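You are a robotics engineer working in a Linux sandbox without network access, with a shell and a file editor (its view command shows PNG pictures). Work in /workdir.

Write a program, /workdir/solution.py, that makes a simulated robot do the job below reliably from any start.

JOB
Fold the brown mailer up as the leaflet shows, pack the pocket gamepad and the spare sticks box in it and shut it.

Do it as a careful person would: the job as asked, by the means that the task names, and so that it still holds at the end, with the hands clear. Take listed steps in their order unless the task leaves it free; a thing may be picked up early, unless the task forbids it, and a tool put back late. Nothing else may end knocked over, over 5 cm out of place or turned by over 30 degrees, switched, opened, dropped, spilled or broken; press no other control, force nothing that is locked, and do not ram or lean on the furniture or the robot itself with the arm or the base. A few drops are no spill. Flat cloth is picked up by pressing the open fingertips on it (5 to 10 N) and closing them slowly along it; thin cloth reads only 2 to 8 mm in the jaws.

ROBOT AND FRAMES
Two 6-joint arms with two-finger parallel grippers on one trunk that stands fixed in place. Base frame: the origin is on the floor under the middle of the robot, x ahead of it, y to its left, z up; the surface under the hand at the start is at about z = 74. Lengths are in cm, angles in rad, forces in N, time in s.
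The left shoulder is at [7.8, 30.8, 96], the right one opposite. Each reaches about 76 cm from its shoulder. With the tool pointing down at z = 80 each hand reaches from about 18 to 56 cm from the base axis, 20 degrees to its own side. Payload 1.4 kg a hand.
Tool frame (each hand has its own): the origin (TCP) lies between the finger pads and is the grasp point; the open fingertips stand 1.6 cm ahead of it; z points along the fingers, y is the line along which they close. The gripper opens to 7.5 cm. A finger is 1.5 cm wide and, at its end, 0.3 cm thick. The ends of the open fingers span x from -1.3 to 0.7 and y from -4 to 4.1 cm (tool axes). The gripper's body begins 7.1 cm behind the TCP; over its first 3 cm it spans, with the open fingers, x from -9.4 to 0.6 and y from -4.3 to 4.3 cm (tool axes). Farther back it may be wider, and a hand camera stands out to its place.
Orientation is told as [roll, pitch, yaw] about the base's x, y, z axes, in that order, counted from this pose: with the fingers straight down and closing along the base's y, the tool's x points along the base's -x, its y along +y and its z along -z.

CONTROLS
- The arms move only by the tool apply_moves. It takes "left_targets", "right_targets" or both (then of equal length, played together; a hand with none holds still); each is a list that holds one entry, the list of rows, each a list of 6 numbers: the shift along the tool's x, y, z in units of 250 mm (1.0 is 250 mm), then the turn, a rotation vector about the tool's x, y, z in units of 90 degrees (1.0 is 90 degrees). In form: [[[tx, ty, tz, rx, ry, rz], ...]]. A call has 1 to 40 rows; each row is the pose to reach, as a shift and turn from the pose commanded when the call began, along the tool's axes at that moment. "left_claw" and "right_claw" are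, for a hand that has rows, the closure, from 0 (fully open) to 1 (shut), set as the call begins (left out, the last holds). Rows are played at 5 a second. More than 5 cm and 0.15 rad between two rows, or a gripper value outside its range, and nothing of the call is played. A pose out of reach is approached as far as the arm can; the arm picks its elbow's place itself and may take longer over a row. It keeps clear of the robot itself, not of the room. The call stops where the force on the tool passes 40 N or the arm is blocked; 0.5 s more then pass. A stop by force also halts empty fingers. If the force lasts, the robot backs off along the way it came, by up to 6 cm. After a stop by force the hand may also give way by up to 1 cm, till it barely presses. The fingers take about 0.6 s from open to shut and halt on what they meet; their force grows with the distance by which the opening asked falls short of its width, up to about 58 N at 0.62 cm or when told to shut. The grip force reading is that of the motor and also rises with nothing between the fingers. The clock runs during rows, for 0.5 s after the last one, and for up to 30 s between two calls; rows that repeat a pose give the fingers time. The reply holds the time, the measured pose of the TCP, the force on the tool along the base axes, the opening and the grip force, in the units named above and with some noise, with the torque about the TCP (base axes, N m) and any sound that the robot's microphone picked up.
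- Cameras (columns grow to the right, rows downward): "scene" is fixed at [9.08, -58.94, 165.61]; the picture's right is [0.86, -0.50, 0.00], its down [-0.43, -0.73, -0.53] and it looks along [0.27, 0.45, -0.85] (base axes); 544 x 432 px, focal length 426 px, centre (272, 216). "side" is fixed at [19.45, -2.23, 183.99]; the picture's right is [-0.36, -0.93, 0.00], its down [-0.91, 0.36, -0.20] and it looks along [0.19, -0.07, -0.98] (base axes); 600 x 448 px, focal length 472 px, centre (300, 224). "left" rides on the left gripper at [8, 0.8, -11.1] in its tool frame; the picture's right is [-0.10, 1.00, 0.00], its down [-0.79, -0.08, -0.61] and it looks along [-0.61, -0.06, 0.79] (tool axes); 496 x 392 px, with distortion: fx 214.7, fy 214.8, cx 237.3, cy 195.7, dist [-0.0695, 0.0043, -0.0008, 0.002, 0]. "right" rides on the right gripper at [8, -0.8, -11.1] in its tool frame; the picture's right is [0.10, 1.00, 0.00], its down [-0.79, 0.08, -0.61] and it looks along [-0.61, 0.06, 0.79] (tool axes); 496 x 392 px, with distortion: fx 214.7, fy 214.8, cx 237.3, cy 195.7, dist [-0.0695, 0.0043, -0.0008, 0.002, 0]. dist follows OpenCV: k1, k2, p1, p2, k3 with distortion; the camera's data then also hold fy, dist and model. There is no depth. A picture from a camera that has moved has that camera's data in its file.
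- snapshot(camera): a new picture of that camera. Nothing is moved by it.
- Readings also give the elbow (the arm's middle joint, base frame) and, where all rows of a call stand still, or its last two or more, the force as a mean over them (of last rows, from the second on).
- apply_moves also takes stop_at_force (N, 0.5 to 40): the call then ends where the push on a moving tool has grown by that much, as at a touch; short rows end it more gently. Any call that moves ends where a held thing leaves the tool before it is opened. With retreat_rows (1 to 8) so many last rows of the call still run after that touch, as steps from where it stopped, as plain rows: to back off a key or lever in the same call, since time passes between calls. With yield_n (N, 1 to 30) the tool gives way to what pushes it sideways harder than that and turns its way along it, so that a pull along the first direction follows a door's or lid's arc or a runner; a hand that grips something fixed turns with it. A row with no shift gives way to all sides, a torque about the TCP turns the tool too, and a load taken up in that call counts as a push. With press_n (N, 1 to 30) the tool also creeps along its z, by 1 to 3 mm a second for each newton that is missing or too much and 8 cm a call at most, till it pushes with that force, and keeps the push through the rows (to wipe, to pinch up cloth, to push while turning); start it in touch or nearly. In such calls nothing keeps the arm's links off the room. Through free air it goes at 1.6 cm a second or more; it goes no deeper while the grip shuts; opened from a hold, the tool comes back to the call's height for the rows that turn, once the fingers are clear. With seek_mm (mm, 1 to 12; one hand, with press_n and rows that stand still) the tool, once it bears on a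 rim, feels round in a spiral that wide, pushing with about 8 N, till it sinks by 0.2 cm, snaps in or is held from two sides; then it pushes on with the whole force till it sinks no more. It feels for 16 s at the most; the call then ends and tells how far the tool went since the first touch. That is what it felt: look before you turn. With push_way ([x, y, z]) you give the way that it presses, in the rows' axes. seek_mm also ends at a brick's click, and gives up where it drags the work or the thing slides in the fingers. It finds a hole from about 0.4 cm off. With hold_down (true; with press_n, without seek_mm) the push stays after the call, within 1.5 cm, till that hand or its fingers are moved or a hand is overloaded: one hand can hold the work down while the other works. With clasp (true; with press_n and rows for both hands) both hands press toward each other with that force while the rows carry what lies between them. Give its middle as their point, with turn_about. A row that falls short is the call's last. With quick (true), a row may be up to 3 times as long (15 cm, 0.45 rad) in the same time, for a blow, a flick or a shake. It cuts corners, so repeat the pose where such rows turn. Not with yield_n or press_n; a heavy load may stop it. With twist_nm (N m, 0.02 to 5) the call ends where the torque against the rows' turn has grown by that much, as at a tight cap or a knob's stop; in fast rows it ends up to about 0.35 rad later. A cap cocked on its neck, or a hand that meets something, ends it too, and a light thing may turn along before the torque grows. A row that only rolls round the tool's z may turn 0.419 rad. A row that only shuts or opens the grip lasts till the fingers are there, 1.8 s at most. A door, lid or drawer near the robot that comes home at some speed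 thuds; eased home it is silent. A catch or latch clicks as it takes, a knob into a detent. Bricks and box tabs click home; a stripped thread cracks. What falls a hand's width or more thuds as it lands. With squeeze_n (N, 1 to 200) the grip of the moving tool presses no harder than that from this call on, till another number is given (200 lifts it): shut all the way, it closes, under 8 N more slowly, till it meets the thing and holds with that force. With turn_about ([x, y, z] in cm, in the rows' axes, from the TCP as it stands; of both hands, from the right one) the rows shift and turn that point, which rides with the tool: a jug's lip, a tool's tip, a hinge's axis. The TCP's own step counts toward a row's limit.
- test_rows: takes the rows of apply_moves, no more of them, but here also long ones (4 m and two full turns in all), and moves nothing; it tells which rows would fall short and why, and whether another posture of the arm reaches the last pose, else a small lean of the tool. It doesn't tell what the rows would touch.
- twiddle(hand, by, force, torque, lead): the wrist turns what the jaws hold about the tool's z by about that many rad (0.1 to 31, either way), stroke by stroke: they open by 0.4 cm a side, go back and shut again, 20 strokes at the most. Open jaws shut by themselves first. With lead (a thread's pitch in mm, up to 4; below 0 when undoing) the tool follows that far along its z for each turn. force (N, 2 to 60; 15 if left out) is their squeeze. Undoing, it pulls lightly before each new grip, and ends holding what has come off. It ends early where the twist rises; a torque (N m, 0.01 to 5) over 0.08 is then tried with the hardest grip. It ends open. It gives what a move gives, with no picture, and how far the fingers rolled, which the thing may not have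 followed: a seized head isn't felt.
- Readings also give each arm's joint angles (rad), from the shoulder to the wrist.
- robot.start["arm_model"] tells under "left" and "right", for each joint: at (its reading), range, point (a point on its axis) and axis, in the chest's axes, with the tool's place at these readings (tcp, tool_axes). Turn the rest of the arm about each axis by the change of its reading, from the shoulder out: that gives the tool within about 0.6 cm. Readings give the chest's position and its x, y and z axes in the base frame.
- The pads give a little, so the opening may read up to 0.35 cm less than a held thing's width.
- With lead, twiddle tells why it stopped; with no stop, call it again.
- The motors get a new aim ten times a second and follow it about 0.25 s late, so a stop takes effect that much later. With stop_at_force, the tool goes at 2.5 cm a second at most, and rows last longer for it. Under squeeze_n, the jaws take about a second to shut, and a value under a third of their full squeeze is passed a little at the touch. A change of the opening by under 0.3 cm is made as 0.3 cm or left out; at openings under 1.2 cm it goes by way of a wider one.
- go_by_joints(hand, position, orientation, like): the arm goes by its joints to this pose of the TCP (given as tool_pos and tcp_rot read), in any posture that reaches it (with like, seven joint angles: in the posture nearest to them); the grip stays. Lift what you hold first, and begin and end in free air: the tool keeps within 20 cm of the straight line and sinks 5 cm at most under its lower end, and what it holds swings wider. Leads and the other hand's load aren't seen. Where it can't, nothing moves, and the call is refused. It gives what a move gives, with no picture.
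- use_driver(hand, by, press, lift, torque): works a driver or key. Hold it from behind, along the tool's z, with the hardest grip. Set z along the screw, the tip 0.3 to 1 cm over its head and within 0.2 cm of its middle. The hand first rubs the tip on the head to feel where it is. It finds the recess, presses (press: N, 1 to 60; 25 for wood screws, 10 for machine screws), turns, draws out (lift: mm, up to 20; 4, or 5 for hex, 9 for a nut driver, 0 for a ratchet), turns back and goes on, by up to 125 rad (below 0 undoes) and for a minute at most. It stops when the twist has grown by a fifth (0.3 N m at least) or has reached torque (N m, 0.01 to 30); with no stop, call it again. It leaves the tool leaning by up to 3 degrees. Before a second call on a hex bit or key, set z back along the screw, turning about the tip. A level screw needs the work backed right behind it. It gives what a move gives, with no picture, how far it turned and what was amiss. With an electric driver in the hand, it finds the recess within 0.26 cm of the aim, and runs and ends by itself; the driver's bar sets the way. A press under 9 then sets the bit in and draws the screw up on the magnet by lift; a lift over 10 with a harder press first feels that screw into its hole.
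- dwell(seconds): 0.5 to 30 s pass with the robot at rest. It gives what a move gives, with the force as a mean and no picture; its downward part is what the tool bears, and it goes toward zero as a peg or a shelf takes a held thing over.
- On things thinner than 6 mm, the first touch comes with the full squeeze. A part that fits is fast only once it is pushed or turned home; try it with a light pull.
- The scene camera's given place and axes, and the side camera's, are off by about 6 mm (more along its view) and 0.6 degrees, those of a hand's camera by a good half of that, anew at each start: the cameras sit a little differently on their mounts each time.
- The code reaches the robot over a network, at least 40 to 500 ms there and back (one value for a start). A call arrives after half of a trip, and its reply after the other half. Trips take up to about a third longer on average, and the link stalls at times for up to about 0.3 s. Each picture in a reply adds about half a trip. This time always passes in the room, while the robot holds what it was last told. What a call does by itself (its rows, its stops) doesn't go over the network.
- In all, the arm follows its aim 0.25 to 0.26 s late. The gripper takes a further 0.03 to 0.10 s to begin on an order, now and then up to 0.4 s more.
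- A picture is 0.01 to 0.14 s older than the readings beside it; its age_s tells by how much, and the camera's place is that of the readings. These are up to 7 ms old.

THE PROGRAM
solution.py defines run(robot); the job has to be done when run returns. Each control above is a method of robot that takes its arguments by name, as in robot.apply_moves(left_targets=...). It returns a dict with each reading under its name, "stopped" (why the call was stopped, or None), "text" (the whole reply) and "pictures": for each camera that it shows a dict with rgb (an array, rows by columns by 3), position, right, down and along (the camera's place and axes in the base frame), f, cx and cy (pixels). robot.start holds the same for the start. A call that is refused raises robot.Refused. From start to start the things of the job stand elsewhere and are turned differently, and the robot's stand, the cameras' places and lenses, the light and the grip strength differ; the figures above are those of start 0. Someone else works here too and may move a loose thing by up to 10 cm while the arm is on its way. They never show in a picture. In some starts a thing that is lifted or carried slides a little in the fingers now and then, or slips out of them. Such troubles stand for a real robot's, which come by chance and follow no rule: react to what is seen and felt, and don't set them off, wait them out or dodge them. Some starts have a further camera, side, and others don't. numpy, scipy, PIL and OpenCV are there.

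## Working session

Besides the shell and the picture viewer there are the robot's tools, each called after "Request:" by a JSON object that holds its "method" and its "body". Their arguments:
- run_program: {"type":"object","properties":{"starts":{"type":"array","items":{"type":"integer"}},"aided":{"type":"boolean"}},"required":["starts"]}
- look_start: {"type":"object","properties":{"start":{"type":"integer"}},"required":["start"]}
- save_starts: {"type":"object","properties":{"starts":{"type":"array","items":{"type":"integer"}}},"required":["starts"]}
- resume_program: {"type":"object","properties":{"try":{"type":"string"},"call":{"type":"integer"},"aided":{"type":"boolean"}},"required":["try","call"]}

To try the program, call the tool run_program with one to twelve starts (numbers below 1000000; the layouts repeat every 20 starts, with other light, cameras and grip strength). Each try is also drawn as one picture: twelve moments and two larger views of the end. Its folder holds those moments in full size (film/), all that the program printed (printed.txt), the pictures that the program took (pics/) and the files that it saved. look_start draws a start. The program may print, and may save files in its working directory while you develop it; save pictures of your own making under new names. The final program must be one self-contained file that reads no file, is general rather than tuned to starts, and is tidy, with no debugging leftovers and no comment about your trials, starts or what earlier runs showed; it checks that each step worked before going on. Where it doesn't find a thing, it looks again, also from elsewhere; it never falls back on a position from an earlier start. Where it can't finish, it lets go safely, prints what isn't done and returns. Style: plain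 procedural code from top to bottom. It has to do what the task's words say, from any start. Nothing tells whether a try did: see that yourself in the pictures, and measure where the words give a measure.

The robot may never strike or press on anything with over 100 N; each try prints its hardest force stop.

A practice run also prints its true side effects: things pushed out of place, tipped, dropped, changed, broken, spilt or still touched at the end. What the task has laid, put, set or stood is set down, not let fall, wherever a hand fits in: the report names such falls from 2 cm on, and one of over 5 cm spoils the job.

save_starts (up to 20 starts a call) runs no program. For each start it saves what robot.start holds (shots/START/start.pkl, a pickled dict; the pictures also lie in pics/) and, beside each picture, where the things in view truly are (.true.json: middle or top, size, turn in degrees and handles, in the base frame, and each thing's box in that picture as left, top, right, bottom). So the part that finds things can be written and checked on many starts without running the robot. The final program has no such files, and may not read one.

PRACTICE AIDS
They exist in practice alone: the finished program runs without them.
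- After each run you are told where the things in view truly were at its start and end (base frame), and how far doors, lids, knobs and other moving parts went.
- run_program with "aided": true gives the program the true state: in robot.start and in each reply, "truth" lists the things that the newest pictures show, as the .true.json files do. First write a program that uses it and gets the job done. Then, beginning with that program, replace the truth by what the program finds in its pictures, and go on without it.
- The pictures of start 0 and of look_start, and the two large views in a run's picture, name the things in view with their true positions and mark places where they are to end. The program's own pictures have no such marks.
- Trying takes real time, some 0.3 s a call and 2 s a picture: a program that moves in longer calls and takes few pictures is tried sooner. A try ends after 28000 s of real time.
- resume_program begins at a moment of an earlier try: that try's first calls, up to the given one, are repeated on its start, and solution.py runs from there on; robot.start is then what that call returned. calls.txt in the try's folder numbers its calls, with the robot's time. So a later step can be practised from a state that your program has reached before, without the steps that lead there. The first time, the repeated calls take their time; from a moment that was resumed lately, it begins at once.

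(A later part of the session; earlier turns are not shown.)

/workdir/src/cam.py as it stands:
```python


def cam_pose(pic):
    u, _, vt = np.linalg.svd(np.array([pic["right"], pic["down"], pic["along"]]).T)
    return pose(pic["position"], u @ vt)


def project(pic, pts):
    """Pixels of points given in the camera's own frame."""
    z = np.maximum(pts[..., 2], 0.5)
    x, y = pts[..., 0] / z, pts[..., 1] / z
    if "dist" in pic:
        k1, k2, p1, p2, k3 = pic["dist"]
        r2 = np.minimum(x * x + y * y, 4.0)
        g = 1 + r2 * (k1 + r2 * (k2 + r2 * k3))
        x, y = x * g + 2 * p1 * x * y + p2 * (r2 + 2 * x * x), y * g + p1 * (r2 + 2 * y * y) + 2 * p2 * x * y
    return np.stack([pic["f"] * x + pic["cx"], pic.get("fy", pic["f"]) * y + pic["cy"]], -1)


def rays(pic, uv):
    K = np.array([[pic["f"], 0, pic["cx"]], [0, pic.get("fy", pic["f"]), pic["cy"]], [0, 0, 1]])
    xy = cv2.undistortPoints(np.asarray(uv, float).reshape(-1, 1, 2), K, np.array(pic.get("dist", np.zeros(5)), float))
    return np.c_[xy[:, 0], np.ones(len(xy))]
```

```bash
cd /workdir && ls && ls src runs | head -120 && cat mk.sh m.sh && cat src/arm.py
```

```text
__pycache__
geo.py
lib0.py
m.sh
mk.sh
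mock.py
mont.py
pics
plan.py
runs
shots
solution.py
src
st.py
start0
t
runs:
002_start0
003_start0
004_start12
004_start14
005_start12
006_start12
007_start12
008_start12
009_start12
010_start12
011_start12
012_start12
013_start12
014_start12
015_start12
016_start12
017_start12
018_start12
019_start12
020_start12
021_start12
022_start12
023_start12
024_start12
025_start12
026_start12
027_start12
028_start12
029_start12
030_start12
031_start12
032_start12
033_start12
034_start12
035_start12
036_start12
037_start12
038_start12
039_start12
040_start12
041_start12
042_start12
043_start12
044_start12

src:
arm.py
base.py
calib.py
cam.py
dbg.py
e10.py
e11.py
e12.py
e13.py
e14.py
e15.py
e16.py
e2.py
e3.py
e4.py
e5.py
e6.py
e7.py
e8.py
e9.py
fit0.py
job.py
model.py
saved.py
#!/bin/bash
cd /workdir; cat src/arm.py src/cam.py src/model.py src/fit0.py src/calib.py src/dbg.py src/saved.py src/job.py "$@" > solution.py; python3 -m py_compile solution.py; date
#!/bin/bash
cd /workdir; python3 mock.py 2>&1 | awk '/NEAR/{split($3,a,":"); k=a[1]" "$4" "$5" "$(NF-1)" "$NF; v=($4=="arms")?$5:$6; if(!(k in s)||v<m[k]){s[k]=$0;m[k]=v}; next} {print} END{for(k in s)print s[k] | "sort -k2n"}'
import numpy as np
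import cv2
from scipy.spatial.transform import Rotation

HANDS = ("left", "right")
SIDE = {"left": 1, "right": -1}
DOWN = np.diag([-1.0, 1.0, -1.0])
TIP = np.array([0.0, 0.0, 1.6])
JOINTS = [0, 1, 3, 4, 5, 6]
STIFFNESS = np.array([60.0, 62, 60, 10, 10, 9])
TABLE = 74.0
S = {}


class GiveUp(Exception):
    pass


def expm(v):
    return cv2.Rodrigues(np.asarray(v, float))[0]


def rotvec(R):
    return Rotation.from_matrix(R).as_rotvec()


def rot(axis, deg):
    return expm(np.eye(3)["xyz".index(axis)] * np.radians(deg))


def pose(p=(0, 0, 0), R=np.eye(3)):
    T = np.eye(4)
    T[:3, :3] = R
    T[:3, 3] = p
    return T


def inv(T):
    return pose(-T[:3, :3].T @ T[:3, 3], T[:3, :3].T)


def carry(T, pts):
    return np.asarray(pts, float) @ T[:3, :3].T + T[:3, 3]


def square(R):
    u, _, vt = np.linalg.svd(R)
    return u @ vt


def read_pose(r, hand):
    return pose(r[hand + "_tool_pos"], Rotation.from_euler("xyz", r[hand + "_tcp_rot"]).as_matrix() @ DOWN)


def fk(hand, q):
    """Tool pose, joint points and joint axes of the ideal arm."""
    m = S["arm"][hand]
    T = pose(S["chest"])
    pts, axes = [], []
    for k in range(6):
        p, a = m["point"][k], m["axis"][k]
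        pts.append(T[:3, :3] @ p + T[:3, 3])
        axes.append(T[:3, :3] @ a)
        R = expm(a * (q[k] - m["at"][k]))
        T = T @ pose(p - R @ p, R)
    return T @ m["tool"], np.array(pts), np.array(axes)


def ik(hand, goal, q0=None, spare=0.0):
    """Joint angles of the ideal arm for a tool pose, and how far they miss it. spare is kept from each joint's ends. Where
    the pose can't be had, the fingertips get there and the hand leans otherwise, which up to 17 degrees is no miss."""
    low, high = S["arm"][hand]["range"].T + np.radians(spare) * np.array([[1], [-1]])
    if q0 is None:
        w = carry(goal, [-4.4, 0, -16.6]) - S["chest"] - S["arm"][hand]["point"][0]
        q0 = [-SIDE[hand] * np.arctan2(w[1], w[0]), 0.6, 1.7, 0.5, 1.57, 0.0]
    q = np.clip(q0, low, high)
    for _ in range(60):
        T, pts, axes = fk(hand, q)
        tip = carry(T, TIP)
        e = np.r_[carry(goal, TIP) - tip, 4 * rotvec(goal[:3, :3] @ T[:3, :3].T)]
        J = np.vstack([np.cross(axes, tip - pts).T, 4 * axes.T])
        for _ in range(2):
            d = np.linalg.solve(J.T @ J + 0.3 * np.eye(6), J.T @ e)
            J[:, ((q <= low) & (d < 0)) | ((q >= high) & (d > 0))] = 0
        if np.abs(d).max() < 1e-4:
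            break
        q = np.clip(q + d * min(1, 0.4 / np.abs(d).max()), low, high)
    return q, np.linalg.norm(e[:3]) + 3 * max(0, np.linalg.norm(e[3:]) - 1.2)


def weight_torques(hand, q):
    T, p, a = fk(hand, q)
    places = np.array([p[0], (p[1] + p[2]) / 2, (p[2] + p[3]) / 2, (p[3] + p[4]) / 2, carry(T, [-4.4, 0, -15]), carry(T, [-3.5, 0, -9])])
    kg = np.array([0, 1.4, 1.0, 0.45, 0.4, 0.65])
    levers = np.array([kg[j:] @ (places[j:] - p[j]) for j in range(6)]) / 100
    return np.sum(a * np.cross(levers, [0, 0, -9.81]), 1)


# An arm's errors: joint offsets, sag per N m, backlash (all in degrees), shift and turn of its foot, turn of its camera.
ERROR_MEAN = np.r_[np.zeros(6), 0, 0.05, 0.08, 0.5, 0.6, 0.1, 0.17, 0.06, 0.03, 0.01, 0.05, 0.02, np.zeros(12)]
ERROR_SPREAD = np.r_[1, 1, 1, 2, 3, 3, 0.01, 0.05, 0.08, 0.12, 0.25, 0.1, [0.04] * 6, [0.7] * 3, [0.5] * 3, [0.4] * 3, [0.05] * 3]


def joint_errors(hand, q, lean, p):
    return np.radians(p[:6] + p[6:12] * weight_torques(hand, q) + p[12:18] * lean)


def foot_error(p):
    at = np.array([30.0, 0, 75])
    R = expm(np.radians(p[21:24]))
    return pose(at + p[18:21] - R @ at, R)


def true_pose(hand, q, lean=0.0, p=None):
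    """Where the tool truly is at these joint readings; lean is the side of the backlash that each joint is on."""
    p = S["errors"][hand] if p is None else p
    return foot_error(p) @ fk(hand, q + joint_errors(hand, q, lean, p))[0]


def joints_for(hand, T, q0=None):
    """The joint readings at which the tool truly is at T."""
    p = S["errors"][hand]
    q, miss = ik(hand, inv(foot_error(p)) @ T, q0, np.array([3, 3, 22, 11, 7, 7]))
    return q - joint_errors(hand, q, 0.0, p), miss


def joints(hand):
    return np.array(S["reply"][hand + "_joint angles"])[JOINTS]


def leaning(hand):
    return np.clip((joints(hand) - S["told"][hand]) / np.radians(0.2), -1, 1)


def where(hand):
    """The tool's true pose now. What bends the motors beyond their friction also bends the links."""
    q = joints(hand)
    bent = q - S["told"][hand]
    load = STIFFNESS * (bent - np.clip(bent, -S["drag"][hand], S["drag"][hand]))
    return true_pose(hand, q + np.radians(S["errors"][hand][6:12]) * load, leaning(hand))


def begin(robot):
    r = robot.start
    S.update(robot=robot, chest=np.array(r["chest position"]), reply=r, arm={}, errors={}, told={}, aim={}, goal={}, way={}, drag={}, trim={})
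    for h in HANDS:
        m = r["arm_model"][h]
        axes = np.array(m["axis"])[JOINTS]
        S["arm"][h] = dict(at=np.array(m["at"])[JOINTS], point=np.array(m["point"])[JOINTS], range=np.array(m["range"])[JOINTS],
                           axis=axes / np.linalg.norm(axes, axis=1)[:, None], tool=pose(m["tcp"], square(np.array(m["tool_axes"]).T)))
        S["errors"][h] = ERROR_MEAN.copy()
        S["drag"][h] = np.radians([0.22, 0.85, 0.55, 0.55, 0.42, 0.36])
        start_from_here(h)


def spot(tip, yaw=0, lean=(0, 0), push=(0, 0, 0), step=2.5, finger=0, side=1, frame=None):
    """A waypoint: the place of the fingertips, the hand's turn and its lean toward x and y (degrees), the force that it is to
    push with, and the cm a row on the way there. With finger, the place is that of a point so far along the tool's y. It is
    given in a frame (x, y, yaw) on the table, by default the mailer's; side -1 mirrors it."""
    x, y, turn = S["box"] if frame is None else frame
    w = np.r_[tip, yaw, lean, push, step, finger] * [1, side, 1, side, 1, side, 1, side, 1, 1, side]
    for k in (0, 4, 6):
        w[k:k + 2] = rot("z", turn)[:2, :2] @ w[k:k + 2]
    return w + np.r_[x, y, TABLE, turn, np.zeros(7)]


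def attitude(yaw, lean):
    return expm(np.radians([-lean[1], lean[0], 0])) @ rot("z", yaw) @ DOWN


def tool(w):
    R = attitude(w[3], w[4:6])
    return pose(w[:3] - R @ (TIP + [0, w[10], 0]), R)


def turn_and_lean(R):
    tilt = np.cross([0, 0, 1], -R[:, 2])
    tilt *= np.arccos(np.clip(-R[2, 2], -1, 1)) / (np.linalg.norm(tilt) + 1e-9)
    return np.degrees(rotvec(expm(-tilt) @ R @ DOWN)[2]), np.degrees([tilt[1], -tilt[0]])


def start_from_here(hand):
    S["told"][hand] = S["aim"][hand] = joints(hand)
    S["way"][hand] = np.zeros(6)
    S["trim"][hand] = np.zeros(3)
    T = where(hand)
    yaw, lean = turn_and_lean(T[:3, :3])
    S["goal"][hand] = np.r_[carry(T, TIP), yaw, lean, 0, 0, 0, 2.5, 0]


def jump(hand, w):
    """Go through free air to a waypoint, by the joints."""
    q, miss = joints_for(hand, tool(w))
    if miss > 0.3:
        raise GiveUp("the %s hand can't reach %s" % (hand, w[:3].round()))
    N = fk(hand, q)[0]
    S["reply"] = S["robot"].go_by_joints(
        hand=hand, position=N[:3, 3].tolist(), like=np.insert(q, 2, 0).tolist(),
        orientation=Rotation.from_matrix(N[:3, :3] @ DOWN).as_euler("xyz").tolist())
    S["told"][hand] = S["aim"][hand] = q
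    S["way"][hand] = np.zeros(6)
    S["trim"][hand] = np.zeros(3)
    S["goal"][hand] = w


def send(rows, claws, **options):
    """Play rows of joint angles, the same number for each hand."""
    rows = {h: [S["told"][h]] + list(qs) for h, qs in rows.items()}
    total = 0
    while total < len(next(iter(rows.values()))) - 1:
        steps = [inv(fk(h, qs[total])[0]) @ fk(h, qs[total + 1])[0] for h, qs in rows.items()]
        if any(np.linalg.norm(D[:3, 3]) > 4.9 or np.linalg.norm(rotvec(D[:3, :3])) > 0.147 for D in steps):
            for qs in rows.values():
                qs.insert(total + 1, (qs[total] + qs[total + 1]) / 2)
        else:
            total += 1
    rows = {h: qs[1:] for h, qs in rows.items()}
    for first in range(0, total, 40):
        args = dict(options)
        for h, qs in rows.items():
            back = inv(fk(h, S["told"][h])[0])
            steps = [back @ fk(h, q)[0] for q in qs[first:first + 40]]
            args[h + "_targets"] = [[np.r_[D[:3, 3] / 25, rotvec(D[:3, :3]) / (np.pi / 2)].tolist() for D in steps]]
            if h in claws and first == 0:
                args[h + "_claw"] = float(claws[h])
        S["reply"] = S["robot"].apply_moves(**args)
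        for h, qs in rows.items():
            S["told"][h] = qs[first:first + 40][-1]
        short = [line for line in S["reply"]["text"].split("\n") if "out of reach" in line]
        if S["reply"]["stopped"] or short:
            print("move cut short:", S["reply"]["stopped"] or short[0])
            for h in HANDS if S["reply"]["stopped"] else rows:
                start_from_here(h)
            return False
    return True


def move(paths, claws={}, rest=0, again=2, **options):
    """Take each hand through its list of waypoints. The joints are soft, so each is told more than it should do: by what
    the push will bend it, and by its friction."""
    count = max(len(p) for p in paths.values())
    ways = {h: [S["goal"][h]] + list(p) + [p[-1]] * (count - len(p)) for h, p in paths.items()}
    rows = {h: [] for h in paths}
    for i in range(count):
        parts = 1
        for w in ways.values():
            d = w[i + 1] - w[i]
            parts = max(parts, np.linalg.norm(d[:3]) / w[i + 1][9], np.linalg.norm(d[3:6]) / 7.5, np.linalg.norm(d[6:9]) / 4)
        for h, w in ways.items():
            for t in np.linspace(0, 1, int(np.ceil(parts - 0.05)) + 1)[1:]:
                goal = w[i] + t * (w[i + 1] - w[i])
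                q, miss = joints_for(h, pose(S["trim"][h]) @ tool(goal), S["aim"][h])
                if miss > 0.5:
                    raise GiveUp("the %s hand can't reach %s" % (h, goal[:3].round()))
                T, points, axes = fk(h, q)
                q = q + np.cross(axes, carry(T, TIP + [0, goal[10], 0]) - points) @ goal[6:9] / 100 * (1 / STIFFNESS + np.radians(S["errors"][h][6:12]))
                S["way"][h] = np.clip(S["way"][h] + (q - S["aim"][h]) / np.radians(0.08), -1, 1)
                S["aim"][h], S["goal"][h] = q, goal
                q = q + S["way"][h] * (S["drag"][h] + np.radians(S["errors"][h][12:18]))
                rows[h].append(np.clip(q, *(S["arm"][h]["range"].T + [[0.01], [-0.01]])))
    goals = dict(S["goal"])
    done = send({h: qs + [qs[-1]] * rest for h, qs in rows.items()}, claws, **options)
    if not done and again and "left the tool" in (S["reply"]["stopped"] or ""):
        return move({h: [w] for h, w in goals.items()}, claws, rest, again - 1, **options)
    return done


def tip_at(hand):
    """Where the point between the fingertips truly is, in the mailer's frame."""
    return carry(inv(flat_pose(*S["box"])) @ where(hand), TIP + [0, S["goal"][hand][10], 0])


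def flat_pose(x, y, yaw):
    return pose([x, y, TABLE], rot("z", yaw))


def off_goal(hand):
    return carry(where(hand), TIP + [0, S["goal"][hand][10], 0]) - S["goal"][hand][:3]


def trim(hand):
    """Make up, from now on, for what the free hand falls short of its goal."""
    S["trim"][hand] = np.clip(S["trim"][hand] - off_goal(hand), -0.8, 0.8)


def claw(width):
    return float(np.clip(1 - width / 7.5, 0, 1))


def opening(hand):
    return S["reply"][hand + "_opening"]


def dirs(deg):
    return np.cos(np.radians(deg)), np.sin(np.radians(deg))
```

```bash
cd /workdir && cat src/job.py
```

```text
def other(hand):
    return HANDS[hand == "left"]


def shifted(w, dz=0.0, push=None, step=None):
    """The same waypoint higher up, or with another push or pace."""
    w = w + np.r_[0, 0, dz, np.zeros(8)]
    w[6:9] = w[6:9] if push is None else push
    w[9] = w[9] if step is None else step
    return w


def press_on(spots, claws={}, height=5.0):
    """Come down on the card from above and then push as the waypoints say."""
    move({h: [shifted(w, height, 0), shifted(w, 0.9, 0)] for h, w in spots.items()}, claws)
    for h in spots:
        trim(h)
    move({h: [shifted(w, -0.45, 0, 0.35), w] for h, w in spots.items()})


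def settled(hand):
    """The hand's goal, moved to where its fingers stand, so that they drag nothing along as the push ends."""
    return S["goal"][hand] + np.r_[0.8 * off_goal(hand)[:2], np.zeros(9)]


def lift_off(hands, height=5.0, claws={}):
    move({h: [shifted(settled(h), 0, 0), shifted(settled(h), height, 0, 2.5)] for h in hands}, claws)
    for h in hands:
        S["trim"][h] = np.zeros(3)


def holding(hand, x=0.8, y=5.0, force=15):
    return spot((x, y, 0.3), -90, (-5, 33), (0, 0, -force), side=SIDE[hand])


def in_box(hand, force=10):
    return spot((-0.4, 3.5, 0.3), -100, (-6, 30), (0, 0, -force), side=SIDE[hand])


def fingertips(hand):
    """Both fingertips in the mailer's frame."""
    T = inv(flat_pose(*S["box"])) @ where(hand)
    return carry(T, [TIP + [0, s * opening(hand) / 2, 0] for s in (1, -1)])


def let_go(hand, back=5.0, width=7.5):
    """Stop pushing, open the fingers and draw them back along their length."""
    w = settled(hand)
    if np.any(w[6:9]):
        move({hand: [shifted(w, 0, (0, 0, -2))]}, {hand: claw(opening(hand) + 0.35)})
    move({hand: [shifted(w, 0, 0)] * 2}, {hand: claw(width)}, squeeze_n=200)
    move({hand: [backed(w, back)]})
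    S["trim"][hand] = np.zeros(3)


def crack(hand, edge, out, top, pitch=0.0):
    """Stand one finger on the card and catch a flap's edge with the other, then tip the hand, and the flap with it. edge is
    a place on the flap's edge and out the way out of the card there, along x or y."""
    out = np.array(out, float)
    foot = edge + (0.4 - 7.45) * out
    low = 0.5 * abs(dirs(pitch)[1])

    def astride(tilt, width=7.45, inward=0.0, share=1.0):
        c, s = dirs(tilt)
        part = (1 - share) * width
        R = expm(np.radians(tilt) * np.r_[-out[1], out[0], 0]) @ attitude(-90 * abs(out[0]), (pitch, 0))
        yaw, lean = turn_and_lean(R)
        return spot((*(foot + part * c * out), 0.22 + low - part * s), yaw, lean, (*(-inward * out), -21),
                    finger=out.sum() * (part - width / 2), side=SIDE[hand])

    def tips():
        return sorted(fingertips(hand) * [1, SIDE[hand], 1], key=lambda p: p[:2] @ out)

    tilt = 1.6
    press_on({hand: astride(tilt, share=0.85)}, {hand: 0}); say("down", hand)
    for _ in range(3):
        inner, outer = tips()
        high = outer[2] - inner[2] + 0.26
        if abs(high) < 0.06:
            break
        tilt += 10 * high
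        move({hand: [astride(tilt, share=0.85)]}); say("level %.1f" % tilt, hand)
    move({hand: [astride(tilt, 7.1, 1.5, 0.85)]}, {hand: 1}, rest=3, squeeze_n=8); say("squeeze", hand)
    width = opening(hand)
    if width > 6.2:
        foot = foot + out * (((tips()[0] - S["trim"][hand] * [1, SIDE[hand], 1])[:2] - foot) @ out)
        angles = np.r_[-1:3, 3.5, 5, 7, 9:top + 1:3]
        move({hand: [astride(tilt + 1.5, width, 2, 0.7)] * 2 + [astride(tilt, width, 6, 0.9)] + [astride(-a, width, 6) for a in angles]},
             {hand: 1}, squeeze_n=10); say("top", hand)
    return opening(hand) > 5.6


def backed(w, distance):
    """The same waypoint, drawn back along the fingers."""
    w = shifted(w, 0, 0, 2.5)
    w[:3] -= distance * tool(w)[:3, 2]
    return w


def on_lid(hand, lift=0.0, force=0.0, x=5.5):
    return spot((x, 7.8 + lift, 11.5 + 1.5 * lift), -90, (-1, 50 + 5 * lift), (0, 0, -force), 1.0, side=SIDE[hand])


def grip_lid(hand):
    move({hand: [backed(on_lid(hand, x=7), 10)]}, {hand: 0})
    trim(hand)
    move({hand: [shifted(on_lid(hand, x=7), step=2.5)]})
    move({hand: [on_lid(hand, x=6.0)]}, {hand: claw(2.5)}); say("closing", hand)
    move({hand: [on_lid(hand)]}, {hand: 1}, rest=3); say("gripped", hand)
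    move({hand: [on_lid(hand, force=5)]}); say("held", hand)
    S["angles"]["back"] = 90


def right_front(hand):
    """Tip the front wall inward, so that it comes to rest as upright as it can."""
    at = lambda x, z, push=0, step=2.5: spot((x, 8, z), 0, (-15, 10), (push, 0, 0), step, side=SIDE[hand])
    move({hand: [at(-10.5, 10), at(-10.5, 4.5), at(-6.6, 4.5, 1.5, 1.0)]}, {hand: 1}, rest=2); say("front in", hand)
    move({hand: [at(-10, 4.5), at(-10, 10)]})


def behind_flap(angle, length, depth, along=0.0, torque=0.0):
    """For a fingertip that pushes a flap up from behind, depth below its edge: its way out from the crease and its height,
    and the same two parts of its push. along is the push toward the crease that keeps the edge on the finger."""
    c, s = dirs(angle)
    if angle <= 90:
        out, up = length * c + 0.45, length * s + 0.15 - depth
    else:
        out, up = (length - depth) * c + 0.35 * s, (length - depth) * s + 0.15 - 0.15 * c
    across = torque / (length - depth * (angle > 70))
    return out, max(up, 0.35), -along * c - across * s, -along * s + across * c


def behind_wing(hand, angle, along=0.0, torque=0.0, clear=0.0, step=2.5):
    out, up, push_out, push_up = behind_flap(angle, 16.4, 1.9, along, torque)
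    far = np.clip(S["box"][0] + out - 42, 0, 12) * np.clip((angle - 15) / 25, 0, 1)
    return spot((5.66 + out + clear, 9.75, up), np.interp(angle, [10, 100, 170], [80, 65, 50]),
                (np.interp(angle, [10, 100], [3, 8]) - 1.6 * far, 3), (push_out, 0, push_up), step, side=SIDE[hand])


def sweep_lid(hand, start, top, hold):
    at = lambda *a, **k: behind_wing(hand, *a, **k)
    move({hand: [shifted(at(start, clear=1.3), 7), shifted(at(start, clear=1.3), 2.5)]}, {hand: 1})
    trim(hand); say("over", hand)
    move({hand: [at(start, clear=1.3, step=1.0), at(start, step=0.6)]}); say("down", hand)
    along = lambda a: np.interp(a, [20, 45, 60, 90], [3.5, 2.2, 1.5, 0])
    move({hand: [at(start, along(start)), at(start + 5, along(start), 20, step=0.6), at(start + 12, along(start + 12), 20, step=1.2)]}); say("begun", hand)
    for part in np.array_split(np.linspace(start + 12, top, int((top - start) / 9))[1:], 3):
        move({hand: [at(a, along(a), 20) for a in part]}); say("%d" % part[-1], hand)
    S["reply"] = S["robot"].dwell(seconds=hold); say("held", hand)
    rest = 0.6 * top - 12
    move({hand: [at(a, 0, 20 * (a - rest) / (top - rest)) for a in np.linspace(top, rest, 8)[1:]] + [at(rest, clear=1.0), shifted(at(rest, clear=1.0), 5)]}); say("free", hand)
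    S["trim"][hand] = np.zeros(3)


def raise_lid(hand):
    holder = other(hand)
    press_on({holder: spot((-1, 8.8, 0.3), -94, (-6, 40), (0, 0, -14), side=SIDE[holder])}, {holder: 1})
    sweep_lid(hand, 9, 100, 1)
    S["angles"]["back"] = 43
    lift_off([holder])


def crease_back(hand):
    holder = other(hand)
    press_on({holder: spot((0, 14.8, 0.3), 75, (7.2, 27), (0, 0, -18), side=SIDE[holder])}, {holder: 0})
    sweep_lid(hand, 42, 147, 30)
    S["angles"]["back"] = 86
    lift_off([holder])


def crease_front(hand):
    def at(angle, along=0.0, torque=0.0, clear=0.0, step=2.0):
        out, up, push_out, push_up = behind_flap(angle, 6.3, 1.8, along, torque)
        return spot((-5.66 - out - clear - 0.2, 3, up), 80, (0, 10), (-push_out, 0, push_up), step, side=SIDE[hand])

    holder = other(hand)
    press_on({holder: spot((2.5, 5, 0.3), -90, (-3, 38), (0, 0, -18), side=SIDE[holder])}, {holder: 1})
    move({hand: [shifted(at(13, clear=1.0), 6), shifted(at(13, clear=1.0), 1.5)]}, {hand: 1})
    trim(hand)
    move({hand: [at(13, clear=1.0, step=0.7), at(13, step=0.5)]}); say("down", hand)
    move({hand: [at(13, 4.5), at(22, 4.5, 6, step=0.5), at(35, 4, 13, step=0.7), at(50, 2.5, 19, step=0.8)]}); say("50", hand)
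    move({hand: [at(a, 0, 19, step=1.2) for a in (70, 90, 110, 125)] + [at(142, 0, 24, step=1.2)]}); say("142", hand)
    S["reply"] = S["robot"].dwell(seconds=30); say("held", hand)
    move({hand: [at(125, 0, 13), at(105, 0, 6), at(85), at(80, clear=1.0), shifted(at(80, clear=1.0), 6)]}); say("free", hand)
    S["trim"][hand] = np.zeros(3)
    S["angles"]["front"] = 85
    lift_off([holder])


def fold_ear(hand, end):
    def at(angle, torque=0.0, clear=0.0, step=2.0):
        c, s = dirs(angle)
        off = clear + np.interp(angle, [0, 30], [1.0 + 0.3 * end, 0.65])
        lean = [np.interp(angle, [0, 90, 150], v) for v in (([-8, -18, -33], [32, 34, 33]) if end > 0 else ([-8, 0, 5], [25, 25, 24]))]
        return spot((end * (5.95 - 4.1 * s + off * c), 9.5 + 4.1 * c + off * s, 2.4), 72, lean,
                    np.array([-end * c, -s, 0]) * torque / 4.5, step, side=SIDE[hand])

    start = at(0, clear=1.2)
    outside = start + spot((0, 4, 2), frame=(0, 0, S["box"][2]), side=SIDE[hand]) * np.r_[1, 1, 0, np.zeros(8)] + np.r_[0, 0, 3, np.zeros(8)]
    move({hand: [outside, start]}, {hand: 1})
    trim(hand)
    move({hand: [at(0), at(20, 4), at(40, 4.5), at(60, 4.5), at(80, 4.5)]}); say("80", hand)
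    move({hand: [at(100, 4.5), at(118, 4.5), at(135, 4.5), at(152, 5)]}, rest=15); say("150", hand)
    move({hand: [at(135, 3.5), at(115, 2), at(95, 0.5), at(80, clear=0.5), at(75, clear=2.0)]}); say("free", hand)
    S["trim"][hand] = np.zeros(3)
    S["angles"][("back" if end > 0 else "front") + hand[0].upper()] = 87


def fold_ears(hand):
    holder = other(hand)
    press_on({holder: in_box(holder)}, {holder: 1}, 9); true_box()
    fold_ear(hand, 1)
    move({hand: [spot((-2, 19, 7), 72, (-5, 25), side=SIDE[hand])]})
    fold_ear(hand, -1)
    move({hand: [spot((-2, 19, 12), 72, (-5, 25), side=SIDE[hand])]})
    lift_off([holder], 9)


def right_walls(hand):
    """Tip the front and back walls inward, so that they come to rest as upright as they can."""
    at = lambda tip, yaw, lean, push=0, step=2.5: spot(tip, yaw, lean, (push, 0, 0), step, side=SIDE[hand])
    move({hand: [at((-9.5, 8, 10), 72, (0, 10)), at((-9.5, 8, 4), 72, (0, 10)), at((-5.8, 8, 4), 72, (0, 10), 1.5, 1.0)]}, rest=2); say("front in", hand)
    move({hand: [at((-9, 8, 4), 72, (0, 10)), at((-9, 8, 9), 72, (0, 10)), at((0, 19, 10), 72, (0, 15)), at((11.5, 18, 10), 72, (0, 15)),
                 at((11.5, 10.3, 9), 72, (5, 15)), at((5.7, 10.3, 9), 72, (5, 15), -1, 1.0)]}, rest=2); say("back in", hand)
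    move({hand: [at((9.5, 10.3, 9), 72, (5, 15)), at((9.5, 18, 10), 72, (0, 15)), at((0, 20, 10), 72, (0, 15))]}); say("free", hand)


def roll_side(hand):
    def at(y, z, lean, push=(0, 0), step=1.5, width=0.0):
        return spot((-1.2, y, z), 0, (np.interp(y, [13, 18], [-23, -8]), lean), (0, *push), step, -width / 2, SIDE[hand])

    def raising(angle, width=0.0):
        c, s = dirs(angle)
        r = np.interp(angle, [0, 35, 90], [11.6, 10.0, 9.3])
        return at(9.82 + r * c, 0.3 + r * s, np.interp(angle, [10, 70], [48, 25]), (-0.8 * s, 0.8 * c), width=width)

    def rolling(angle, width=6.0, lean=25):
        c, s = dirs(angle)
        r = np.interp(angle, [110, 160], [3.0, 4.4])
        return at(9.5 + r * c + 0.35 * s, 6.5 + r * s - 0.3 * c, lean, (-8 / r * s, 8 / r * c), width=width)

    holder = other(hand)
    move({hand: [at(25, 8, 40, step=2.5), at(25, 2, 48, step=2.5)], holder: [on_lid(holder), on_lid(holder, 1)]}, {hand: 1}); tell("tipped")
    trim(hand)
    move({hand: [at(24.5, 0.7, 48), at(21.6, 0.7, 48), raising(12)]}); say("under", hand)
    move({holder: [on_lid(holder), on_lid(holder, 0, 5)], hand: [raising(16), raising(22)]}); tell("down")
    move({hand: [raising(a) for a in (35, 50, 62, 72)]}); say("72", hand)
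    move({hand: [raising(72, 3.0)]}, {hand: claw(3.0)})
    move({hand: [raising(72, 6.0)]}, {hand: claw(6.0)}); say("open", hand)
    move({hand: [raising(85, 6.0), rolling(112), rolling(135)]}); say("135", hand)
    move({hand: [rolling(a) for a in (157, 178)]}); say("178", hand)
    for angle, width, lean in ((200, 5.1, 17), (222, 4.1, 8), (240, 3.1, 0)):
        move({hand: [rolling(angle, width, lean)]}, {hand: claw(width)}); say("%d" % angle, hand)
    mark("240")
    move({hand: [at(9.2, 2.6, 0)]}, {hand: claw(1.8)}); say("1.8", hand)
    move({hand: [at(9.45, 2.4, 0)]}, {hand: 1}, rest=6, squeeze_n=20); say("pinch", hand)
    print([l for l in S["reply"]["text"].split("\n") if not l.startswith(("left", "right", "chest"))])
    snap(hand)


def slide(target, force=7.0):
    """Press a finger on each side of the mailer and draw it to (x, y, yaw)."""
    def on(hand, frame, push=(0, 0, 0), step=1.5):
        w = spot((0, 12.5, 0.3), step=step, side=SIDE[hand], frame=frame)
        w[3:9] = np.r_[-60 * SIDE[hand], 0, 8 * SIDE[hand], push]
        return w

    press_on({h: on(h, S["box"], (0, 0, -force)) for h in HANDS}, {h: 1 for h in HANDS})
    first = np.array([carry(where(h), TIP)[:2] for h in HANDS])
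    start = S["box"]
    for _ in range(3):
        now = S["box"]
        paths = {h: [] for h in HANDS}
        for h in HANDS:
            for t in (0, 0.25, 0.5, 0.75, 1):
                way = on(h, now + (t + 0.1) * (target - now))[:2] - on(h, now + t * (target - now))[:2]
                paths[h].append(on(h, now + t * (target - now), np.r_[0.42 * force * way / max(np.linalg.norm(way), 0.05), -force]))
        move(paths, rest=1)
        tips = np.array([carry(where(h), TIP)[:2] for h in HANDS])
        turn = np.degrees(np.angle(complex(*(tips[0] - tips[1])) / complex(*(first[0] - first[1]))))
        S["box"] = start + np.r_[tips.mean(0) - first.mean(0), turn]; tell("slid " + fm(S["box"]))
        if np.all(np.abs(S["box"] - target) < [0.6, 1.0, 2.0]):
            break
    move({h: [on(h, S["box"], (0, 0, -force))] for h in HANDS})
    lift_off(HANDS)
```

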